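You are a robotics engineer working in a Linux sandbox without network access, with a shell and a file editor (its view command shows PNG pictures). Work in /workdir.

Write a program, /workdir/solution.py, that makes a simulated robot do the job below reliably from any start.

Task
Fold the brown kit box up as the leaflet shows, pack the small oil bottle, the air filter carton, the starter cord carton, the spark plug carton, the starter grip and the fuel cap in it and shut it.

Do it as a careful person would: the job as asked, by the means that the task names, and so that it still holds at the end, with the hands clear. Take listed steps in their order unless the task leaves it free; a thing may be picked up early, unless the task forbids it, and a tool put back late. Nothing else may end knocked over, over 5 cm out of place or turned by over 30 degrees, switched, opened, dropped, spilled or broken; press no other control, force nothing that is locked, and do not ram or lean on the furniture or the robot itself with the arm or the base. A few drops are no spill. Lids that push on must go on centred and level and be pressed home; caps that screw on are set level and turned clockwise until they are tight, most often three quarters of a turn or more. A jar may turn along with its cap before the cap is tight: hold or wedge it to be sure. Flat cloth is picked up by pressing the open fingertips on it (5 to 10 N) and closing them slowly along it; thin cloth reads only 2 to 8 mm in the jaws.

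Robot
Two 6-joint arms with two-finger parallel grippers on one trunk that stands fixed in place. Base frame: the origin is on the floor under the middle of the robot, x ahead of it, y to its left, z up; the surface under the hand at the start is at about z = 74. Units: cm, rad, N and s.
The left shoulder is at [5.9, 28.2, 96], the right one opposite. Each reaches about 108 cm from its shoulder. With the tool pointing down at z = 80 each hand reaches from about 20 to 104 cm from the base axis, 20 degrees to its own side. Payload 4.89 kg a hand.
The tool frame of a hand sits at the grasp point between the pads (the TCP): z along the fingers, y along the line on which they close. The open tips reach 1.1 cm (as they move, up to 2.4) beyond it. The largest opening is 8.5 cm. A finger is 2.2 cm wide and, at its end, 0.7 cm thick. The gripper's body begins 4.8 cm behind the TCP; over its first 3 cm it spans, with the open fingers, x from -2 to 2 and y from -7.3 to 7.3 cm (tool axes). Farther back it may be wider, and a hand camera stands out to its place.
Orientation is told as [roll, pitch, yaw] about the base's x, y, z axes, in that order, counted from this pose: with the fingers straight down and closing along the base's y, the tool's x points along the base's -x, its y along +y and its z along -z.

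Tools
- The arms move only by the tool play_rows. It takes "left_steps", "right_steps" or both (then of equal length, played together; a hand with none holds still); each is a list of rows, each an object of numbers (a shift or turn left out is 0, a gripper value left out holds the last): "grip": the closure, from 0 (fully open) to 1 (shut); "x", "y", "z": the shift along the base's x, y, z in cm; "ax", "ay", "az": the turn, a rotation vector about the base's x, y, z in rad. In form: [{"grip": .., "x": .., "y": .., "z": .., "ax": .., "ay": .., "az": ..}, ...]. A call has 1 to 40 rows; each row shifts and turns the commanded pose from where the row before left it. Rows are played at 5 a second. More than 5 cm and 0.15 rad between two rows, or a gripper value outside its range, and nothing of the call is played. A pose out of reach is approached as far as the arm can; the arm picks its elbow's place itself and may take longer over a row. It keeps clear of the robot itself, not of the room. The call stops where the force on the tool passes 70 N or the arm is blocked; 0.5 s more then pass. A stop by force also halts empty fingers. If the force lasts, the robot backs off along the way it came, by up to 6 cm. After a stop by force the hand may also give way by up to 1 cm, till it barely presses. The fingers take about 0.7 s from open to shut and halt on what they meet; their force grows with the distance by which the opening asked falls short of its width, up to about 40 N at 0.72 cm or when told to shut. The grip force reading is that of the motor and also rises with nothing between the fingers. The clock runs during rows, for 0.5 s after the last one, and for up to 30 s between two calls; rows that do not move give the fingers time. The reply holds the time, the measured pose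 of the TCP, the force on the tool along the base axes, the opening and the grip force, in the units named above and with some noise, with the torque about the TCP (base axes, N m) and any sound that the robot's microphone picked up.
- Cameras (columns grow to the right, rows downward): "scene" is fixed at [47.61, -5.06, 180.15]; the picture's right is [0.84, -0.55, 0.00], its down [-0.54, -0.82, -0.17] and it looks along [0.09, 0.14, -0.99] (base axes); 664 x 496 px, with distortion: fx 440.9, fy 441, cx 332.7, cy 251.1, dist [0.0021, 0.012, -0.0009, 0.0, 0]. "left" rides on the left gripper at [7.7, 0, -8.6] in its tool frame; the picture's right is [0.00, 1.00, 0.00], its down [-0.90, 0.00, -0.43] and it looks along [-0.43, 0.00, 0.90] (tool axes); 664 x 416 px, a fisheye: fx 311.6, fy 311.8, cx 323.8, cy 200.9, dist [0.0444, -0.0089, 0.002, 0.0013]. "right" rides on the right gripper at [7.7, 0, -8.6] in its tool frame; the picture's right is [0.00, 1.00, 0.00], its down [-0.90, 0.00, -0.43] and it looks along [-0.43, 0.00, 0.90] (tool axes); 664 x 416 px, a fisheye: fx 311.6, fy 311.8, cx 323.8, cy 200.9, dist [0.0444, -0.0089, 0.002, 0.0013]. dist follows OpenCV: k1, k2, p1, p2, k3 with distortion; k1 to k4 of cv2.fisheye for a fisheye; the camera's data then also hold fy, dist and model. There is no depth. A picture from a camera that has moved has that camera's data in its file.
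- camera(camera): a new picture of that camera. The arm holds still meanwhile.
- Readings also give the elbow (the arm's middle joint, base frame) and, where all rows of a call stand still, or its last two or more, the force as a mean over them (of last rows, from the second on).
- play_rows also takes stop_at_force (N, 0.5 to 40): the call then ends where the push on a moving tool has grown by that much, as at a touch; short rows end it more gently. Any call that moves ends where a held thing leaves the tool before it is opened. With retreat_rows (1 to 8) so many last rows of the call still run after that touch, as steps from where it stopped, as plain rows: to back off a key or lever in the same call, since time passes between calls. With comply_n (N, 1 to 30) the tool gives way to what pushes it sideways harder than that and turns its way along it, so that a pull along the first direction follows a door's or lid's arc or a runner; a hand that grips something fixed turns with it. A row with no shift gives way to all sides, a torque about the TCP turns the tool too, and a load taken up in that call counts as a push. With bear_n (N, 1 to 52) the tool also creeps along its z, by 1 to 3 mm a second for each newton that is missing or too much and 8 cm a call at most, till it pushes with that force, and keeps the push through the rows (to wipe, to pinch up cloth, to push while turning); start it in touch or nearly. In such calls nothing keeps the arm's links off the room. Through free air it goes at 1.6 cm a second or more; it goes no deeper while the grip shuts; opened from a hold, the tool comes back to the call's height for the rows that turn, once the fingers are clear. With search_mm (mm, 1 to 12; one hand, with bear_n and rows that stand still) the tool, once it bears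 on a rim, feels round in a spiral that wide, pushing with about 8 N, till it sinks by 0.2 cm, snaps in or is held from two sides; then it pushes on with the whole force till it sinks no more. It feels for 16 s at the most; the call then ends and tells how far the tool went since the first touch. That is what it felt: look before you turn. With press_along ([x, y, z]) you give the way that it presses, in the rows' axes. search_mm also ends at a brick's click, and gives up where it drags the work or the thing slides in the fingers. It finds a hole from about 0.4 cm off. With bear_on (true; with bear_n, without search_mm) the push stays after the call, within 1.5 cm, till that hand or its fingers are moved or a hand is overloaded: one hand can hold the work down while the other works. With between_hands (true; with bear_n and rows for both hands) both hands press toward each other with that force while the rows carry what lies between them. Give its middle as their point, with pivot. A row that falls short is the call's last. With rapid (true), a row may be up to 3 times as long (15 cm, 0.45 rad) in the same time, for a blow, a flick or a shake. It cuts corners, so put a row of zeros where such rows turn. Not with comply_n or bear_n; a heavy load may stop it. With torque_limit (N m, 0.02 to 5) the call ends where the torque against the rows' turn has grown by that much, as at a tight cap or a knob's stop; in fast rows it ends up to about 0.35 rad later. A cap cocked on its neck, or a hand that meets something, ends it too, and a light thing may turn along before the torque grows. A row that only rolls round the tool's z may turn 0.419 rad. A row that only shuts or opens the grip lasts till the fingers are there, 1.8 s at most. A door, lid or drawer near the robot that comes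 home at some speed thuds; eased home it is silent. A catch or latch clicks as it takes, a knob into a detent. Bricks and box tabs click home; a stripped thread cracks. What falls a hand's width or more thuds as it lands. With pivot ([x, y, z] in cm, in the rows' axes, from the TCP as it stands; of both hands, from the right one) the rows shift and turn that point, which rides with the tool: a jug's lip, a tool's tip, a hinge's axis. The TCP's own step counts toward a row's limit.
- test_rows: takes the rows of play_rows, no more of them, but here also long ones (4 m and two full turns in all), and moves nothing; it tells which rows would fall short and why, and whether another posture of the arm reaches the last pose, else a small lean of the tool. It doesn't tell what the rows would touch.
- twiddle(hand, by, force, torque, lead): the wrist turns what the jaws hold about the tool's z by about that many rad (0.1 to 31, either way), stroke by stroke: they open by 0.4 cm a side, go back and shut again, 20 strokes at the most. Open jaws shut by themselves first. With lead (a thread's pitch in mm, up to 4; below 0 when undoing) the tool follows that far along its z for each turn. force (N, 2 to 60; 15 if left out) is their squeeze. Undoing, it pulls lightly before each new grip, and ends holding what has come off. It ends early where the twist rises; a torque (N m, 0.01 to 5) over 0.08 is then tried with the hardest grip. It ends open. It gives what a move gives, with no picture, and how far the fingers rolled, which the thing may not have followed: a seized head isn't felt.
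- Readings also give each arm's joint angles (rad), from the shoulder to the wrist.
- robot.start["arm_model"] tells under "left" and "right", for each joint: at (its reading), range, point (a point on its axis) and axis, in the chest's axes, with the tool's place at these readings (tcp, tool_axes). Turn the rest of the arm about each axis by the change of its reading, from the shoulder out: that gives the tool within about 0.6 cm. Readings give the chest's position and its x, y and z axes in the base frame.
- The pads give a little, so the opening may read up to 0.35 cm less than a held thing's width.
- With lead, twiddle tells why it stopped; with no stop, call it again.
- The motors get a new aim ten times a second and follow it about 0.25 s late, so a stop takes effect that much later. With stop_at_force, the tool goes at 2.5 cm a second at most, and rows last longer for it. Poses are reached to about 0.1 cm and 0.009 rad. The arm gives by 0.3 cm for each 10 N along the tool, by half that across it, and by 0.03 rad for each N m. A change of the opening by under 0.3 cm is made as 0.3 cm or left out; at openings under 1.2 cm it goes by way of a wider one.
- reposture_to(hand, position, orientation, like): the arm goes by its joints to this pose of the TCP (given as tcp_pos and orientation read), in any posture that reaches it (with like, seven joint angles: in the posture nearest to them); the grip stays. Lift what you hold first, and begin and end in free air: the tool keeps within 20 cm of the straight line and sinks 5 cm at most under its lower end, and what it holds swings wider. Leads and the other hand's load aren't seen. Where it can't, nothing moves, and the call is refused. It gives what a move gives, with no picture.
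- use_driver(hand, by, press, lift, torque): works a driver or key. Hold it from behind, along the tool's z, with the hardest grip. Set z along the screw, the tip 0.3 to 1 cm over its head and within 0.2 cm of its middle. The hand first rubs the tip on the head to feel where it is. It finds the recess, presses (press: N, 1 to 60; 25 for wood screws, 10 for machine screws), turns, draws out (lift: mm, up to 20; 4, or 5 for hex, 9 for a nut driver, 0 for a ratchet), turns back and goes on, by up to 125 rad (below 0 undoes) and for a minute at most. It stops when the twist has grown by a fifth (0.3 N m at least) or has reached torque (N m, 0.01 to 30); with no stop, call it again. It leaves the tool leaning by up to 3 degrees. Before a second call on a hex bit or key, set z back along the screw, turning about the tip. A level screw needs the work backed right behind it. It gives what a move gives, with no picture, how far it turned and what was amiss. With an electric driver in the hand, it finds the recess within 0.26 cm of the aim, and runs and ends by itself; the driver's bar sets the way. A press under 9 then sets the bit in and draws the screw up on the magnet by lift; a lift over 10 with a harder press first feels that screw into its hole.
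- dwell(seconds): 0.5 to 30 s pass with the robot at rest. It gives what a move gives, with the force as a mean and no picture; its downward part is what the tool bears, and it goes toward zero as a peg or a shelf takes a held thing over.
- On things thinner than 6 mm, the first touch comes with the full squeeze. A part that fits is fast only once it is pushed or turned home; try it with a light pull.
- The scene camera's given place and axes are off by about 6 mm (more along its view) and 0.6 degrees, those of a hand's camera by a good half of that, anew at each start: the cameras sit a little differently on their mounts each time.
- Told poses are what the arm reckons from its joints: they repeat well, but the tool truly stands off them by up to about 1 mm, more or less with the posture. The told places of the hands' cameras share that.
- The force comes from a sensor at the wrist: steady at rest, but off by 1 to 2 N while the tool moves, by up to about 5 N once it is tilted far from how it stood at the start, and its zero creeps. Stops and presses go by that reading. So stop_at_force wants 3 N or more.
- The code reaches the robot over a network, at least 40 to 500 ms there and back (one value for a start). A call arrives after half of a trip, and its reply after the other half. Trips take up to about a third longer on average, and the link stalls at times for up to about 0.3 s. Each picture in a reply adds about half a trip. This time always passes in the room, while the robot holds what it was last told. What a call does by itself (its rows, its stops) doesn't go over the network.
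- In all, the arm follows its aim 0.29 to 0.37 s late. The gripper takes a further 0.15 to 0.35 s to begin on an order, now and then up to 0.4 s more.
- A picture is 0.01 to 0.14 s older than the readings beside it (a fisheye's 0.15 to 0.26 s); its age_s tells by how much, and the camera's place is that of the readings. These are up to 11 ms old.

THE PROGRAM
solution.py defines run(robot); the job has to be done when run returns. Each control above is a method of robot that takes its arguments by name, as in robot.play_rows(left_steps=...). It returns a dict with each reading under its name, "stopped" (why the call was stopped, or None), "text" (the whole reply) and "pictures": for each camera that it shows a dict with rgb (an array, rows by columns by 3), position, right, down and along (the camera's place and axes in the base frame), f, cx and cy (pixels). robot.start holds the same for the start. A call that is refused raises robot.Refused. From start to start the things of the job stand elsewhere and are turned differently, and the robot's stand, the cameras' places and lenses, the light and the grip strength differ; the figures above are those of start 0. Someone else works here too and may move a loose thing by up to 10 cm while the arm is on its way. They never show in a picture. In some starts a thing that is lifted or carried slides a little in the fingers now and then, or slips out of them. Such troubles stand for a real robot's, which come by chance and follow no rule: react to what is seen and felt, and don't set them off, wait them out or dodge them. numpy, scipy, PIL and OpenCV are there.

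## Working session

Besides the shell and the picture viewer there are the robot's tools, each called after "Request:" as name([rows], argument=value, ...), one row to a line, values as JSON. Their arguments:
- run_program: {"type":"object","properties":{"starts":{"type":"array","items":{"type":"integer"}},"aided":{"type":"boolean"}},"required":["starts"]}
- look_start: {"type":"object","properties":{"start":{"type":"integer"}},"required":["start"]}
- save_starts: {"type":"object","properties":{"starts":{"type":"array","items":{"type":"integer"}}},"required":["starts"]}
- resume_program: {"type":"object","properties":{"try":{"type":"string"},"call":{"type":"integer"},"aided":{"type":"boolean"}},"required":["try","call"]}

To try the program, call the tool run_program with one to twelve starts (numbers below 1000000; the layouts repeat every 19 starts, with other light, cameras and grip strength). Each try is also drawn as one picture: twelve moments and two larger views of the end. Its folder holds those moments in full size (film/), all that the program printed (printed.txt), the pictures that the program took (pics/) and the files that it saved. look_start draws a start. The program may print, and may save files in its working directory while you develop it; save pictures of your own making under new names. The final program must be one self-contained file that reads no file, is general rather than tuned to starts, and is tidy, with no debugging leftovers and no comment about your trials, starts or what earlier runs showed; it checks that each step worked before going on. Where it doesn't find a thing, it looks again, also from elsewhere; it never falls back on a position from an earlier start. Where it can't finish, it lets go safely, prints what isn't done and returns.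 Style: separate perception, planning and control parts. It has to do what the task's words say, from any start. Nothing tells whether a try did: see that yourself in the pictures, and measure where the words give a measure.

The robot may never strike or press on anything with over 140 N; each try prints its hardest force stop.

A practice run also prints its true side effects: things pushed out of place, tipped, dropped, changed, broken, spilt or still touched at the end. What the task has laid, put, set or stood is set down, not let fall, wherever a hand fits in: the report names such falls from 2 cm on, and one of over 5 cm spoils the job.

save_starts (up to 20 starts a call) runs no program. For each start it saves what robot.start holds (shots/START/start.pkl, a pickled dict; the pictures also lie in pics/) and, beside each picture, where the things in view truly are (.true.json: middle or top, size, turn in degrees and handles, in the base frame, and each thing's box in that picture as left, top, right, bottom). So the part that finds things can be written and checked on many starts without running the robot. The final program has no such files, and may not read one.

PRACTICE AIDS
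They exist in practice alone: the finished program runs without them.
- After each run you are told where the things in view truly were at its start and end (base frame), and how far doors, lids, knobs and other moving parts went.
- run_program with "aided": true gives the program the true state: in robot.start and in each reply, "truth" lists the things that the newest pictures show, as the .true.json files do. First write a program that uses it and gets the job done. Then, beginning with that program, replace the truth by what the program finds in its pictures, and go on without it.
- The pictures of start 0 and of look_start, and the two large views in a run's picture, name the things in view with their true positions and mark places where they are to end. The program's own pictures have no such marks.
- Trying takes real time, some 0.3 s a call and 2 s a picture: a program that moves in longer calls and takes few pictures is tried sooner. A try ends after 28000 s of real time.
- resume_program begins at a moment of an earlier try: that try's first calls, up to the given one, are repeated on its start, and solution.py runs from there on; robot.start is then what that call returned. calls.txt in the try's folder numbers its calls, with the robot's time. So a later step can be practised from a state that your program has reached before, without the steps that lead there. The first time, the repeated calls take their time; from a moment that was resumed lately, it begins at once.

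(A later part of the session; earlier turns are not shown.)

```bash
cd /workdir; ls; ls w src runs; cat src/a_head.py; cat src/d_control.py
```

```text
pics
runs
shots
solution.py
src
start0
w
runs:
002_start0
003_start1
004_start1
005_start1
006_start1
007_start1
008_start1
009_start1
010_start1
011_start1
012_start1
013_start1

src:
a_head.py
d_control.py

w:
cam.py
devlib.py
e1.py
e2.py
e3.py
e4.py
e5.py
e6.py
e7.py
kin.py
leaf007.png
leaf009.png
leaf011.png
leaf013.png
leaf016.png
lg.sh
m1.png
m2.png
mk.sh
mont.py
r.png
rect.py
starts.txt
top.py
"""Fold the brown kit box, pack the six parts in it and shut it.

Lengths are in cm, forces in N, angles in degrees unless a name says otherwise.
The box frame has u across the box (toward the robot), v from the front wall
toward the lid and w up from the table.
"""
from dataclasses import dataclass
from typing import Optional

import cv2
import numpy as np
from scipy import ndimage
from scipy.optimize import least_squares
from scipy.spatial.transform import Rotation

# ----------------------------------------------------------------------------
# Geometry
# ----------------------------------------------------------------------------

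HANDS = ('left', 'right')
U, V, W = np.eye(3)
TABLE_Z = 74.0
TOOL_DOWN = np.diag([-1.0, 1.0, -1.0])
MAX_GAP = 8.5
FINGER_WIDTH, FINGER_THICK = 2.2, 0.7

CARD = 0.3
HALF_WIDTH, HALF_DEPTH, WALL = 10.65, 8.15, 5.1
EAR_V, EAR = 7.85, 5.7
WALL_TOP, INNER_WALL = 0.7, 4.95
LID_V, LID_HALF, LID = HALF_DEPTH + WALL, 10.2, 15.3
FLAP_V, FLAP, WING = LID_V + LID, 4.2, 4.2


class Trouble(Exception):
    """A step did not work out."""


def sind(angle):
    return np.sin(np.radians(angle))


def cosd(angle):
    return np.cos(np.radians(angle))


def turn(axis, angle):
    return Rotation.from_rotvec(np.asarray(axis, float) * np.radians(angle)).as_matrix()


def wrap(angle, period=360.0):
    return (angle + period / 2) % period - period / 2


def pose(position, rotation):
    matrix = np.eye(4)
    matrix[:3, :3], matrix[:3, 3] = rotation, position
    return matrix


def shifted(matrix, shift):
    return pose(matrix[:3, 3] + shift, matrix[:3, :3])


def tip_reach(gap):
    """How far the fingertips stand beyond the TCP at this opening."""
    return np.sqrt(5.75 ** 2 - (gap / 2 - 0.55) ** 2) - 3.3


@dataclass(frozen=True)
class BoxFrame:
    """Where the box lies. `heading` is the direction from its front wall to its lid."""
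    x: float
    y: float
    heading: float

    @property
    def side(self):
        """+1 with the lid on the robot's right, -1 (a mirrored frame) with it on its left."""
        return 1.0 if sind(self.heading) < 0 else -1.0

    @property
    def axes(self):
        v = np.array([cosd(self.heading), sind(self.heading), 0.0])
        return np.column_stack([self.side * np.cross(v, W), v, W])

    @property
    def front_hand(self):
        return 'left' if self.side > 0 else 'right'

    @property
    def lid_hand(self):
        return 'right' if self.side > 0 else 'left'

    def points(self, local):
        return np.asarray(local, float) @ self.axes.T + [self.x, self.y, TABLE_Z]

    def local(self, points):
        return (np.asarray(points, float) - [self.x, self.y, TABLE_Z]) @ self.axes

    def tool_pose(self, local):
        return pose(self.points(local[:3, 3]), self.axes @ local[:3, :3] * [1, self.side, 1])

    def local_pose(self, matrix):
        return pose(self.local(matrix[:3, 3]), self.axes.T @ matrix[:3, :3] * [1, self.side, 1])


@dataclass(frozen=True)
class Way:
    """A waypoint: the tool's pose, the speed to it (cm/s), a new opening, and a rest there (s)."""
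    pose: np.ndarray
    speed: float = 22.0
    gap: Optional[float] = None
    rest: float = 0.0


# ----------------------------------------------------------------------------
# Control
# ----------------------------------------------------------------------------

class Arms:
    """Turns waypoints into rows and keeps track of the readings and the commanded poses."""
    ROW_TIME, ROW_TURN, CALL_ROWS = 0.2, 0.14, 40

    def __init__(self, robot):
        self.robot = robot
        self.readings = dict(robot.start)
        self.aim = {hand: self.measured(hand) for hand in HANDS}
        self.opening = {hand: self.gap(hand) for hand in HANDS}

    def measured(self, hand):
        rotation = Rotation.from_euler('xyz', self.readings[hand + '_orientation']).as_matrix()
        return pose(self.readings[hand + '_tcp_pos'], rotation @ TOOL_DOWN)

    def force(self, hand):
        return np.array(self.readings[hand + '_contact_force'])

    def gap(self, hand):
        return self.readings[hand + '_finger_gap']

    def picture(self, camera):
        return self.robot.camera(camera=camera)['pictures'][camera]

    def _rows(self, hand, ways):
        rows, last = [], self.aim[hand]
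        for way in ways:
            shift = way.pose[:3, 3] - last[:3, 3]
            twist = Rotation.from_matrix(way.pose[:3, :3] @ last[:3, :3].T).as_rotvec()
            count = int(np.ceil(max(np.linalg.norm(shift) / (way.speed * self.ROW_TIME),
                                    np.linalg.norm(twist) / self.ROW_TURN, 1e-3)))
            step = dict(zip(('x', 'y', 'z', 'ax', 'ay', 'az'), (np.r_[shift, twist] / count).tolist()))
            leg = [dict(step) for _ in range(count)]
            leg += [{'x': 0.0} for _ in range(int(round(way.rest / self.ROW_TIME)))]
            if way.gap is not None:
                leg[0]['grip'] = float(np.clip(1 - way.gap / MAX_GAP, 0, 1))
                self.opening[hand] = way.gap
            rows += leg
            last = way.pose
        return rows

    def follow(self, paths, **options):
        """Plays the hands' waypoints together. Tells whether an asked-for force stop came."""
        rows = {hand: self._rows(hand, ways) for hand, ways in paths.items()}
        total = max(map(len, rows.values()))
        for hand_rows in rows.values():
            hand_rows += [{'x': 0.0} for _ in range(total - len(hand_rows))]
        for first in range(0, total, self.CALL_ROWS):
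            steps = {hand + '_steps': rows[hand][first:first + self.CALL_ROWS] for hand in rows}
            reply = self.robot.play_rows(**steps, **options)
            self.readings.update(reply)
            short = [line for line in reply['text'].splitlines() if 'out of reach' in line]
            if reply['stopped'] or short:
                for hand in paths:
                    self.aim[hand] = self.measured(hand)
                if 'stop_at_force' in options and 'as was asked' in (reply['stopped'] or ''):
                    return True
                raise Trouble(reply['stopped'] or short[0])
        for hand, ways in paths.items():
            self.aim[hand] = ways[-1].pose
        return False
```

```bash
cd /workdir; cat w/devlib.py; cat w/e6.py; cat w/e7.py; cat w/kin.py; cat w/mk.sh w/lg.sh
```

```text
import numpy as np, cv2
from scipy.spatial.transform import Rotation as Rot
np.set_printoptions(precision=2,suppress=True,linewidth=200)
R0=np.diag([-1.,1,-1])
HANDS=('left','right')
def rot(axis,deg):
    a=np.array(axis,float); return Rot.from_rotvec(a/np.linalg.norm(a)*np.radians(deg)).as_matrix()
def RX(d): return rot([1,0,0],d)
def RY(d): return rot([0,1,0],d)
def RZ(d): return rot([0,0,1],d)
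def T(p,R=np.eye(3)):
    M=np.eye(4);M[:3,:3]=R;M[:3,3]=p;return M
LOG=open('log.txt','w')
def print(*a):
    LOG.write(' '.join(map(str,a))+'\n'); LOG.flush()
class Dev:
    def __init__(s,robot):
        s.robot=robot; s.st=dict(robot.start); s.aim={h:s.meas(h) for h in HANDS}; s.truth={}; s.note(robot.start); s.B=np.eye(4); s.n=0
    def note(s,r):
        s.fresh={t['name'].replace('brown kit box ',''):t for t in r.get('truth',[])}; s.truth.update(s.fresh)
    def setbox(s):
        b=s.truth['brown kit box']; s.B=T(b['centre'][:2]+[74.0],RZ(b['yaw']))
    def meas(s,h): return T(s.st[h+'_tcp_pos'],Rot.from_euler('xyz',s.st[h+'_orientation']).as_matrix()@R0)
    def angles(s):
        b=s.fresh.get('brown kit box')
        return (f"box {b['centre']} {b['yaw']} t{b['tilt']} | " if b else '')+' '.join(f"{''.join(w[0] for w in n.split()) if ' ' in n else n}={t['now']:.0f}" for n,t in s.fresh.items() if 'now' in t)
    def shot(s,c):
        r=s.robot.camera(camera=c); s.n+=1; s.note(r); print(f'  #{s.n} shot {c}',s.angles()); return r['pictures'][c]
    def log(s,hs,tag=''):
        o=f"#{s.n} {s.st['t']:.1f} {tag}"
        for h in hs:
            M=np.linalg.inv(s.B)@s.meas(h); e=(s.meas(h)-s.aim[h])[:3,3]@s.B[:3,:3]
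            o+=f" {h[0].upper()} p{M[:3,3]} e{e} F{np.array(s.st[h+'_contact_force'])@s.B[:3,:3]} g{s.st[h+'_finger_gap']}"
        a=s.angles(); print(o,(s.st['stopped'] or '')[:90],a if a!=getattr(s,'la','') else ''); s.la=a
    def move(s,left=None,right=None,v=4,w=.13,grip=None,tag='',hold=0,quiet=False,**kw):
        paths={h:(p if isinstance(p,list) else [p]) for h,p in (('left',left),('right',right)) if p is not None}
        rows={h:[] for h in paths}; cur={h:s.aim[h] for h in paths}
        for k in range(max(map(len,paths.values()))):
            d={}
            for h,p in paths.items():
                M=s.B@p[min(k,len(p)-1)]
                d[h]=np.r_[M[:3,3]-cur[h][:3,3],Rot.from_matrix(M[:3,:3]@cur[h][:3,:3].T).as_rotvec()]; cur[h]=M
            n=int(max(max(np.linalg.norm(x[:3])/v,np.linalg.norm(x[3:])/w) for x in d.values()))+1
            for h in paths:
                rows[h]+=[dict(zip(['x','y','z','ax','ay','az'],map(float,d[h]/n))) for _ in range(n)]
        for h in paths:
            rows[h]+=[{'x':0} for _ in range(hold)]
            g=grip.get(h) if isinstance(grip,dict) else grip
            if g is not None: rows[h][0]['grip']=g
        if 'press_along' in kw: kw['press_along']=[float(x) for x in s.B[:3,:3]@np.array(kw['press_along'])]
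        N=len(next(iter(rows.values())))
        for i in range(0,N,40):
            r=s.robot.play_rows(**{h+'_steps':rows[h][i:i+40] for h in rows},**kw); s.n+=1; s.st.update(r); s.note(r)
            extra=[l for l in r['text'].split('\n') if not l.startswith(('t:','left_','right_','chest','stopped','stops so far')) and 'joints allow' not in l]
            if extra: print('   !!',' / '.join(extra)[:300])
            if any('out of reach' in l for l in extra): raise RuntimeError('reach')
            if r['stopped']: break
        for h in paths: s.aim[h]=cur[h]
        if not quiet or r['stopped']: s.log(paths,tag)
        if r['stopped'] or 'bear_n' in kw or 'comply_n' in kw:
            for h in paths: s.aim[h]=s.meas(h)
        return r
    def test(s,**paths):
        rows={}
        for h,p in paths.items():
            cur=s.aim[h]; rows[h+'_steps']=[]
            for M in (p if isinstance(p,list) else [p]):
                M=s.B@M; d=np.r_[M[:3,3]-cur[:3,3],Rot.from_matrix(M[:3,:3]@cur[:3,:3].T).as_rotvec()]; cur=M
                rows[h+'_steps'].append(dict(zip(['x','y','z','ax','ay','az'],map(float,d))))
        return s.robot.test_rows(**rows)
    def cur(s,h): return np.linalg.inv(s.B)@s.aim[h]
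    def rel(s,h,d,**kw): return s.move(**{h:T(d)@s.cur(h)},**kw)
def run(robot):
    D=Dev(robot); D.setbox()
    Rd=RZ(180)@R0   # tool down, base yaw ~0
    def tip(x,y,z,t=0): return T([x,y,z],RX(t))@T([0,0,2.4+.7*abs(np.tan(np.radians(t)))],Rd)
    def both(x,z): return dict(left=tip(-x,0,z),right=tip(x,0,z))
    def path(l): return dict(left=[both(*q)['left'] for q in l],right=[both(*q)['right'] for q in l])
    D.move(**both(18,5),grip=1)
    D.move(**both(17.3,0),v=2)
    D.move(**path([(16.3,0),(16.3,.5),(16.2,1.0),(15.8,1.9),(15.2,2.7),(14.7,3.2)]),v=.5,tag='pre')
    D.move(**both(17.5,3),v=1.5,tag='back')
    D.setbox()
    D.move(left=[tip(-5,-2,4,40)],right=tip(17.8,2,.1,-15))
    D.move(left=[tip(-5,-2,-.9,40)],v=1.5)
    def arc(a,h=1.1):
        a=np.radians(a); n=np.array([np.sin(a),-np.cos(a)])*.15; u=np.array([np.cos(a),np.sin(a)])
        q=np.array([10.65,.15])+n+(5.1*u-[0,h] if a<=np.pi/2 else (5.1-h)*u)
        return tip(q[0]+1.1-np.interp(a,[.5,1.3],[.35,0]),2,max(q[1],0.0),-15)
    def ang(n='right side'): return D.truth[n]['now']
    def fold(a,h=1.1,hold=1):
        s0=min(ang()-(6 if ang()>15 else 0),80); h=min(h,5.1*np.sin(np.radians(s0)))
        ar=list(np.linspace(s0,a,int((a-s0)/8)+2))
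        D.move(right=[T([.8,0,0])@arc(s0,h)]+[arc(b,h) for b in ar],v=1.5,hold=hold,tag=str(a))
        if ang()<a-25: raise RuntimeError('miss')
        s1=max(a*.5-15,12)
        D.move(right=[arc(b,h) for b in np.arange(a,s1,-15)]+[T([.8,0,0])@arc(s1,h)],v=2,tag='back')
    fold(70);fold(120);fold(150);fold(180)
    robot.dwell(seconds=5); D.rel('right',[0,0,0])
    fold(180,hold=20)
    robot.dwell(seconds=5); D.rel('right',[0,0,0])
    robot.dwell(seconds=15); D.rel('right',[0,0,0])
    D.shot('scene')
def run(robot):
    D=Dev(robot); D.setbox()
    Rd=RZ(180)@R0   # tool down, base yaw ~0
    def tip(x,y,z,t=0): return T([x,y,z],RX(t))@T([0,0,2.4+.7*abs(np.tan(np.radians(t)))],Rd)
    def arc(a,h=1.1):
        a=np.radians(a); n=np.array([np.sin(a),-np.cos(a)])*.15; u=np.array([np.cos(a),np.sin(a)])
        q=np.array([10.65,.15])+n+(5.1*u-[0,h] if a<=np.pi/2 else (5.1-h)*u)
        return tip(q[0]+1.1,2,max(q[1],0.0),-15)
    def ang(n='right side'): return D.truth[n]['now']
    def fold(a,h=1.1,hold=0):
        s0=min(ang()-6,80)
        D.move(right=[arc(b,h) for b in np.linspace(s0,a,6)],v=1.5,tag=str(a))
        if hold: r=robot.dwell(seconds=hold); D.st.update(r); D.note(r); D.log(['right'],f'held {hold}')
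        D.move(right=[arc(b,h) for b in np.linspace(a,55,4)],v=2,tag='back')
    fold(130);fold(130);fold(130,hold=3);fold(130,hold=8);fold(130,hold=25)
import numpy as np,pickle
from scipy.spatial.transform import Rotation as Rot
AM=pickle.load(open('/workdir/shots/0/start.pkl','rb'))['arm_model']
J=[0,1,3,4,5,6]
class Arm:
    def __init__(s,h):
        m=AM[h]; s.h=h; s.at=np.array(m['at'])[J]; s.P=np.array(m['point'])[J]+[0,0,96]; s.A=np.array(m['axis'])[J]; s.A/=np.linalg.norm(s.A,axis=1)[:,None]
        s.rng=np.array(m['range'])[J]; s.T0=np.eye(4); s.T0[:3,:3]=Rot.from_matrix(np.array(m['tool_axes']).T).as_matrix(); s.T0[:3,3]=np.array(m['tcp'])+[0,0,96]; s.q=s.at.copy()
    def fk(s,q):
        R=np.eye(3);t=np.zeros(3);P=[];A=[]
        Rs=Rot.from_rotvec(s.A*(q-s.at)[:,None]).as_matrix()
        for i in range(6):
            P.append(R@s.P[i]+t);A.append(R@s.A[i]); t=t+R@(s.P[i]-Rs[i]@s.P[i]); R=R@Rs[i]
        T=np.eye(4);T[:3,:3]=R;T[:3,3]=t
        return T@s.T0,np.array(P),np.array(A)
    def ik(s,T):
        q=s.q.copy()
        for it in range(40):
            F,P,A=s.fk(q); e=np.r_[T[:3,3]-F[:3,3],30*Rot.from_matrix(T[:3,:3]@F[:3,:3].T).as_rotvec()]
            if np.linalg.norm(e)<.02: break
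            Jm=np.r_[np.cross(A,F[:3,3]-P).T,30*A.T]
            d=Jm.T@np.linalg.solve(Jm@Jm.T+.5*np.eye(6),e); q=np.clip(q+d/max(1,np.abs(d).max()/.3),s.rng[:,0],s.rng[:,1])
        s.q=q; return np.linalg.norm(e)
    def balls(s,gap=8.5):
        F,P,A=s.fk(s.q); x,y,z=F[:3,:3].T; t=F[:3,3]; B=[]
        def seg(a,b,r,n):
            for k in np.linspace(0,1,n): B.append(np.r_[a+(b-a)*k,r])
        seg(P[2],P[3],4.3,10); seg(P[3],P[4],4.5,4); w=P[4]+A[4]*((P[5]-P[4])@A[4]); d=(w-P[4])/10
        seg(P[4]-d*2.5,w,4.5,4); seg(w-z*2.5,t-z*9,4.3,8)
        hw=5.2+gap*.25
        seg(t-z*6.3-y*(hw-2),t-z*6.3+y*(hw-2),2.0,4); seg(t+x*8.3-z*10,t+x*8.3-z*10,2.6,1)
        for sg in(1,-1): seg(t+sg*y*(gap/2+.5)+z*1,t+sg*y*(gap/2+1.8)-z*4,1.2,4)
        return np.array(B)
def clear(a,b):
    d=np.linalg.norm(a[:,None,:3]-b[None,:,:3],axis=2)-a[:,None,3]-b[None,:,3]; i=np.unravel_index(d.argmin(),d.shape); return d.min(),i
if __name__=='__main__':
    L,R=Arm('left'),Arm('right')
    def T(p,e):
        M=np.eye(4);M[:3,:3]=Rot.from_euler('xyz',e).as_matrix()@np.diag([-1,1,-1]);M[:3,3]=p;return M
    a=np.radians(-176);B=np.array([[np.cos(a),-np.sin(a),0],[np.sin(a),np.cos(a),0],[0,0,1]]);o=np.array([68.8,8.1,74])
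    for n,(pl,tl,pr,tr) in dict(blocked=([-9.28,-.1,4.76],-12,[9.36,.1,4.82],12),okprev=([-9.27,0,4.96],-12,[9.34,0,5.0],12),t8fail=([-8,0,4],0,[8,0,4],0),t8ok=([8,0,4],0,[-8,0,4],0),t8ok15=([-8,0,4],-15,[8,0,4],15),hold=([-5,-4,2.3],-40,[7.07,2.75,2.74],15)).items():
        print(n,L.ik(T(o+B@pl,[np.radians(tl),0,.07])),R.ik(T(o+B@pr,[np.radians(tr),0,.07])),clear(L.balls(0),R.balls(0)))
cat /workdir/w/devlib.py /workdir/w/$1 > /workdir/solution.py
R=$(ls -d /workdir/runs/* | tail -${1:-1} | head -1); date +%T; echo $R; cat $R/log.txt | sed 's/ e\[[^]]*\]//g; s/  */ /g; s/ g0.0//g; s/\[ /[/g; s/ [a-z]*=-\?0\b//g' | cut -c1-${2:-220}
```

View /workdir/start0/pics/000_scene.png

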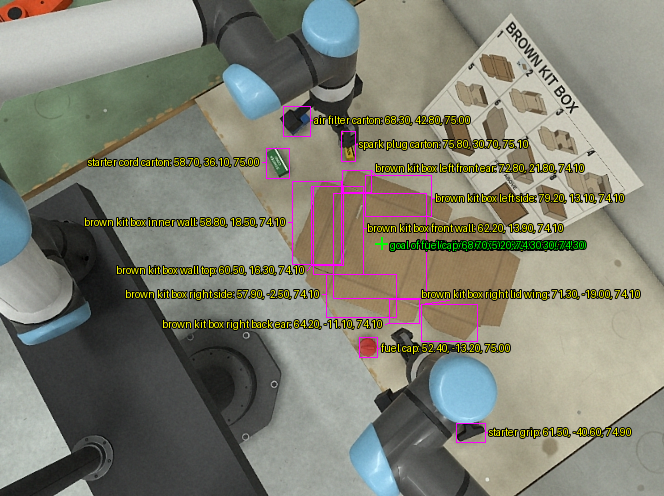

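```bash
cd /workdir; cat w/starts.txt | head -60; cat w/cam.py w/rect.py w/mont.py; ls runs/013_start1 runs/013_start1/*; cat shots/1/pics/000_scene.true.json | head -c 3000
```

```text
0 L [69.04, 28.07, 98.6] R [56.73, -18.76, 97.92] cam [ 47.61  -5.06 180.15] [-0.01, -0.0, 95.98]
     brown kit box [68.6, 5.3, 74.1] [21.3, 16.3, 0.3] -144.0
     small oil bottle [61.6, -22.2, 75.0] [8.0, 3.6, 2.1] 160.0
     brown kit box inside [68.7, 5.2, 74.3] [18.6, 12.6] -144.0
     air filter carton [68.3, 42.8, 75.0] [5.8, 4.2, 2.0] -172.0
     starter cord carton [58.7, 36.1, 75.0] [6.6, 3.0, 2.0] 86.0
     spark plug carton [75.8, 30.7, 75.1] [8.0, 2.2, 2.2] 69.0
     starter grip [61.5, -40.6, 74.9] [6.2, 3.0, 1.8] 167.0
     fuel cap [52.4, -13.2, 75.0] [4.1, 4.1, 2.1] -36.0
1 L [62.55, 33.72, 104.42] R [64.48, -24.65, 97.34] cam [  6.12  60.06 138.56] [-0.01, -0.01, 96.0]
     brown kit box [68.8, 8.1, 74.1] [21.3, 16.3, 0.3] -176.0
     small oil bottle [52.2, -22.7, 75.0] [8.0, 3.6, 2.1] 149.0
     brown kit box inside [68.8, 8.0, 74.3] [18.6, 12.6] -176.0
     air filter carton [66.3, 44.5, 75.0] [5.8, 4.2, 2.0] 85.0
     starter cord carton [68.0, 34.6, 75.0] [6.6, 3.0, 2.0] 164.0
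     spark plug carton [53.7, 37.6, 75.1] [8.0, 2.2, 2.2] 40.0
     starter grip [59.1, -34.7, 74.9] [6.2, 3.0, 1.8] 82.0
     fuel cap [86.4, -24.9, 75.0] [4.1, 4.1, 2.1] 152.0
2 L [54.64, 28.43, 97.75] R [63.56, -18.97, 105.34] cam [ 30.3  -72.37 140.76] [-0.0, -0.01, 96.0]
     brown kit box [66.2, 12.3, 74.1] [21.3, 16.3, 0.3] 145.0
     small oil bottle [70.7, -21.9, 75.0] [8.0, 3.6, 2.1] 117.0
     brown kit box inside [66.1, 12.1, 74.3] [18.6, 12.6] 145.0
     air filter carton [79.7, 44.1, 75.0] [5.8, 4.2, 2.0] -143.0
     starter cord carton [58.0, 36.5, 75.0] [6.6, 3.0, 2.0] -25.0
     spark plug carton [50.0, 48.6, 75.1] [8.0, 2.2, 2.2] -77.0
     starter grip [91.0, -29.2, 74.9] [6.2, 3.0, 1.8] -140.0
     fuel cap [76.5, -33.9, 75.0] [4.1, 4.1, 2.1] 28.0
3 L [66.55, 21.31, 104.55] R [52.01, -20.92, 108.03] cam [ 15.19 101.23 159.77] [0.0, -0.01, 96.01]
     brown kit box [63.8, 0.4, 74.1] [21.3, 16.3, 0.3] 175.0
     small oil bottle [67.3, -43.8, 75.0] [8.0, 3.6, 2.1] -121.0
     brown kit box inside [63.8, 0.2, 74.3] [18.6, 12.6] 175.0
     air filter carton [61.5, 29.9, 75.0] [5.8, 4.2, 2.0] -140.0
     starter cord carton [76.8, 22.8, 75.0] [6.6, 3.0, 2.0] 122.0
     spark plug carton [50.1, 30.6, 75.1] [8.0, 2.2, 2.2] 68.0
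     starter grip [83.0, -34.8, 74.9] [6.2, 3.0, 1.8] 67.0
     fuel cap [51.3, -42.6, 75.0] [4.1, 4.1, 2.1] -44.0
4 L [53.9, 28.05, 103.05] R [58.77, -21.43, 100.77] cam [ 25.01 -73.35 146.1 ] [0.01, -0.02, 96.0]
     brown kit box [64.4, 8.4, 74.1] [21.3, 16.3, 0.3] -179.0
     small oil bottle [76.1, -42.4, 75.0] [8.0, 3.6, 2.1] 160.0
     brown kit box inside [64.4, 8.2, 74.3] [18.6, 12.6] -179.0
     air filter carton [81.6, 31.7, 75.0] [5.8, 4.2, 2.0] 82.0
     starter cord carton [56.7, 35.0, 75.0] [6.6, 3.0, 2.0] 38.0
     spark plug carton [48.7, 31.8, 75.1] [8.0, 2.2, 2.2] 99.0
     starter grip [81.1, -28.2, 74.9] [6.2, 3.0, 1.8] -42.0
     fuel cap [56.1, -30.8, 75.0] [4.1, 4.1, 2.1] -113.0
5 L [53.74, 15.89, 99.9] R [70.41, -39.3, 99.77] cam [ 25.33 -16.37 181.25] [0.01, -0.01, 95.99]
     brown kit box [54.6, 2.2, 74.1] [21.3, 16.3, 0.3] 167.0
     small oil bottle [42.4, -40.8, 75.0] [8.0, 3.6, 2.1] -146.0
     brown kit box inside [54.6, 2.0, 74.3] [18.6, 12.6] 167.0
     air filter carton [58.6, 30.6, 75.0] [5.8, 4.2, 2.0] -59.0
     starter cord carton [73.0, 26.2, 75.0] [6.6, 3.0, 2.0] 52.0
     spark plug carton [39.4, 35.7, 75.1] [8.0, 2.2, 2.2] 80.0
     starter grip [62.6, -35.5, 74.9] [6.2, 3.0, 1.8] 147.0
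     fuel cap [71.4, -33.5, 75.0] [4.1, 4.1, 2.1] 179.0
6 L [58.12, 23.77, 103.56] R [60.72, -22.93, 101.49] cam [ 28.49   5.98 179.35] [-0.01, 0.01, 95.99]
     brown kit box [59.8, -9.1, 74.1] [21.3, 16.3, 0.3] -8.0
     small oil bottle [52.9, -35.0, 75.0] [8.0, 3.6, 2.1] -68.0
     brown kit box inside [59.9, -9.0, 74.3] [18.6, 12.6] -8.0
     air filter carton [45.6, 30.6, 75.0] [5.8, 4.2, 2.0] -67.0
     starter cord carton [54.8, 41.4, 75.0] [6.6, 3.0, 2.0] -17.0
import numpy as np, cv2, json
class Cam:
    def __init__(s,p):
        s.rgb=p.get('rgb'); s.pos=np.array(p['position'],float)
        s.R=np.array([p['right'],p['down'],p['along']],float)
        s.K=np.array([[p['f'],0,p['cx']],[0,p['fy'],p['cy']],[0,0,1.]]); s.d=np.array(p['dist'],float); s.fish=p['model']=='fisheye'
    @staticmethod
    def load(f):
        p=json.load(open(f[:-4]+'.json')); p['rgb']=cv2.imread(f)[:,:,::-1].copy(); return Cam(p)
    def proj(s,P):
        P=np.asarray(P,float); c=(P.reshape(-1,3)-s.pos)@s.R.T
        if s.fish:
            r=np.hypot(c[:,0],c[:,1])+1e-9; t=np.arctan2(r,c[:,2]); t2=t*t
            td=t*(1+t2*(s.d[0]+t2*(s.d[1]+t2*(s.d[2]+t2*s.d[3])))); xy=c[:,:2]*(td/r)[:,None]
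        else:
            x,y=c[:,0]/c[:,2],c[:,1]/c[:,2]; r2=x*x+y*y; k1,k2,p1,p2,k3=s.d
            g=1+r2*(k1+r2*(k2+r2*k3)); xy=np.c_[x*g+2*p1*x*y+p2*(r2+2*x*x),y*g+p1*(r2+2*y*y)+2*p2*x*y]
        return (xy*[s.K[0,0],s.K[1,1]]+s.K[:2,2]).reshape(P.shape[:-1]+(2,))
    def ray(s,uv):
        uv=np.asarray(uv,float).reshape(-1,1,2)
        n=(cv2.fisheye.undistortPoints(uv,s.K,s.d) if s.fish else cv2.undistortPoints(uv,s.K,s.d)).reshape(-1,2)
        return np.c_[n,np.ones(len(n))]@s.R
    def hit(s,uv,z):
        r=s.ray(uv); return s.pos+r*((z-s.pos[2])/r[:,2])[:,None]
    def warp(s,o,ex,ey,w,h):
        u,v=np.meshgrid(np.arange(w),np.arange(h)); P=np.array(o)+u[...,None]*np.array(ex)+v[...,None]*np.array(ey)
        m=s.proj(P).astype(np.float32); return cv2.remap(s.rgb,m[...,0],m[...,1],cv2.INTER_CUBIC)
import sys;sys.path.insert(0,'w')
from cam import *
def truth(i):
    T={}
    for c in ['scene','left','right']:
        for t in json.load(open(f'shots/{i}/pics/000_{c}.true.json'))['things']: T[t['name']]=t
    return T
def rect(c,b,s=0.04,z=74.3,x0=-18,x1=18,y0=-22,y1=35):
    a=np.radians(b['yaw']);ex=np.array([np.cos(a),np.sin(a),0]);ey=np.array([-np.sin(a),np.cos(a),0])
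    o=np.array(b['centre'][:2]+[z])+ex*x0+ey*y0
    return c.warp(o,ey*s,ex*s,int((y1-y0)/s),int((x1-x0)/s))
if __name__=='__main__':
    b=truth(0)['brown kit box']
    im=rect(Cam.load('runs/002_start0/pics/018_left.png'),b)[:,:,::-1].copy()
    for y in range(-20,36,5): cv2.line(im,(int((y+22)/.04),0),(int((y+22)/.04),15),(0,0,255)); cv2.putText(im,str(y),(int((y+22)/.04),30),0,.5,(0,0,255))
    for x in range(-15,16,5): cv2.line(im,(0,int((x+18)/.04)),(15,int((x+18)/.04)),(0,0,255)); cv2.putText(im,str(x),(20,int((x+18)/.04)),0,.5,(0,0,255))
    cv2.imwrite('w/r.png',im)
import sys,cv2,numpy as np
def mont(files,out,cols=3,scale=1.0,labels=None):
    ims=[cv2.imread(f) if isinstance(f,str) else f for f in files]
    ims=[cv2.resize(i,None,fx=scale,fy=scale,interpolation=cv2.INTER_AREA if scale<1 else cv2.INTER_CUBIC) for i in ims]
    h=max(i.shape[0] for i in ims);w=max(i.shape[1] for i in ims)
    rows=(len(ims)+cols-1)//cols
    M=np.zeros((h*rows,w*cols,3),np.uint8)
    for k,i in enumerate(ims):
        r,c=divmod(k,cols);M[r*h:r*h+i.shape[0],c*w:c*w+i.shape[1]]=i
        if labels: cv2.putText(M,str(labels[k]),(c*w+4,r*h+16),0,0.5,(0,0,255),2)
    cv2.imwrite(out,M)
if __name__=='__main__':
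    mont(sys.argv[4:],sys.argv[1],int(sys.argv[2]),float(sys.argv[3]),[f.split('/')[-1][:14] for f in sys.argv[4:]])
runs/013_start1/calls.txt
runs/013_start1/film.png
runs/013_start1/log.txt
runs/013_start1/printed.txt
runs/013_start1/solution.py

runs/013_start1:
calls.txt
film
film.png
log.txt
printed.txt
solution.py

runs/013_start1/film:
00_0s.png
01_8s.png
02_13s.png
03_13s.png
04_22s.png
05_28s.png
06_34s.png
07_40s.png
08_50s.png
09_50s.png
10_80s.png
11_82s.png
{"time_s": 0.0, "things": [{"name": "brown kit box", "centre": [68.8, 8.1, 74.1], "size": [21.3, 16.3, 0.3], "yaw": -176.0, "tilt": 0, "foot_top_z": [74.0, 74.3], "box": [263, 217, 435, 327]}, {"name": "small oil bottle", "centre": [52.2, -22.7, 75.0], "size": [8.0, 3.6, 2.1], "yaw": 149.0, "tilt": 0, "foot_top_z": [74.0, 76.1], "box": [541, 219, 577, 257]}, {"name": "brown kit box inside", "top": [68.8, 8.0, 74.3], "size": [18.6, 12.6], "yaw": -176.0}, {"name": "air filter carton", "centre": [66.3, 44.5, 75.0], "size": [5.8, 4.2, 2.0], "yaw": 85.0, "tilt": 0, "foot_top_z": [74.0, 76.0], "box": [104, 358, 163, 409]}, {"name": "starter cord carton", "centre": [68.0, 34.6, 75.0], "size": [6.6, 3.0, 2.0], "yaw": 164.0, "tilt": 0, "foot_top_z": [74.0, 76.0], "box": [180, 317, 216, 366]}, {"name": "spark plug carton", "centre": [53.7, 37.6, 75.1], "size": [8.0, 2.2, 2.2], "yaw": 40.0, "tilt": 0, "foot_top_z": [74.0, 76.2], "box": [198, 400, 270, 438]}, {"name": "starter grip", "centre": [59.1, -34.7, 74.9], "size": [6.2, 3.0, 1.8], "yaw": 82.0, "tilt": 0, "foot_top_z": [74.0, 75.8], "box": [559, 188, 590, 208]}, {"name": "fuel cap", "centre": [86.4, -24.9, 75.0], "size": [4.1, 4.1, 2.1], "yaw": 152.0, "tilt": 0, "foot_top_z": [74.0, 76.1], "box": [410, 145, 432, 164]}, {"name": "brown kit box lid flap", "centre":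 [70.9, -22.5, 74.1], "handles": [[71.0, -23.8, 74.1]], "moves": "turns", "axis": [-1.0, -0.07, 0.0], "pivot": [70.7, -20.4, 74.1], "now": 0.0, "shut_open": [90.0, 0.0], "box": [424, 173, 519, 221]}, {"name": "brown kit box right lid wing", "centre": [58.1, -13.9, 74.1], "handles": [[56.6, -15.2, 74.1]], "moves": "turns", "axis": [-0.07, 1.0, 0.0], "pivot": [60.0, -13.4, 74.1], "now": 0.0, "shut_open": [90.0, 0.0], "box": [457, 224, 526, 262]}, {"name": "brown kit box lid", "centre": [70.2, -12.7, 74.1], "moves": "turns", "axis": [-1.0, -0.07, 0.0], "pivot": [69.7, -5.1, 74.1], "now": 0.0, "shut_open": [90.0, 0.0], "box": [363, 177, 513, 260]}, {"name": "brown kit box left lid wing", "centre": [82.4, -12.2, 74.1], "handles": [[84.0, -13.3, 74.1]], "moves": "turns", "axis": [0.07, -1.0, 0.0], "pivot": [80.4, -12.1, 74.1], "now": 0.0, "shut_open": [90.0, 0.0], "box": [362, 173, 418, 206]}, {"name": "brown kit box inner wall", "centre": [67.7, 24.6, 74.1], "handles": [[67.6, 26.3, 74.1]], "moves": "turns", "axis": [1.0, 0.07, 0.0], "pivot": [67.8, 22.0, 74.1], "now": -0.0, "shut_open": [90.0, 0.0], "box": [208, 273, 325, 363]}, {"name": "brown kit box back wall", "centre": [69.5, -2.6, 74.1], "moves": "turns", "axis": [-1.0, -0.07, 0.0], "pivot": [69.3, 0.0, 74.1], "now": -0.0, "shut_open": [90.0, 0.0], "box": [340, 207, 456, 276]}, {"name": "brown kit box right back ear", "centre": [56.3, -3.4, 74.1], "handles": [[56.9, -5.6, 74.1]], "moves": "turns", "axis": [-1.0, -0.07, 0.0], "pivot": [56.1, -0.6, 74.1], "now": 0.0, "shut_open": [90.0, 0.0], "box": [435, 262, 478, 292]}, {"name": "brown kit box wall top", "centre": [67.9, 21.7, 74.1], "moves"
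```

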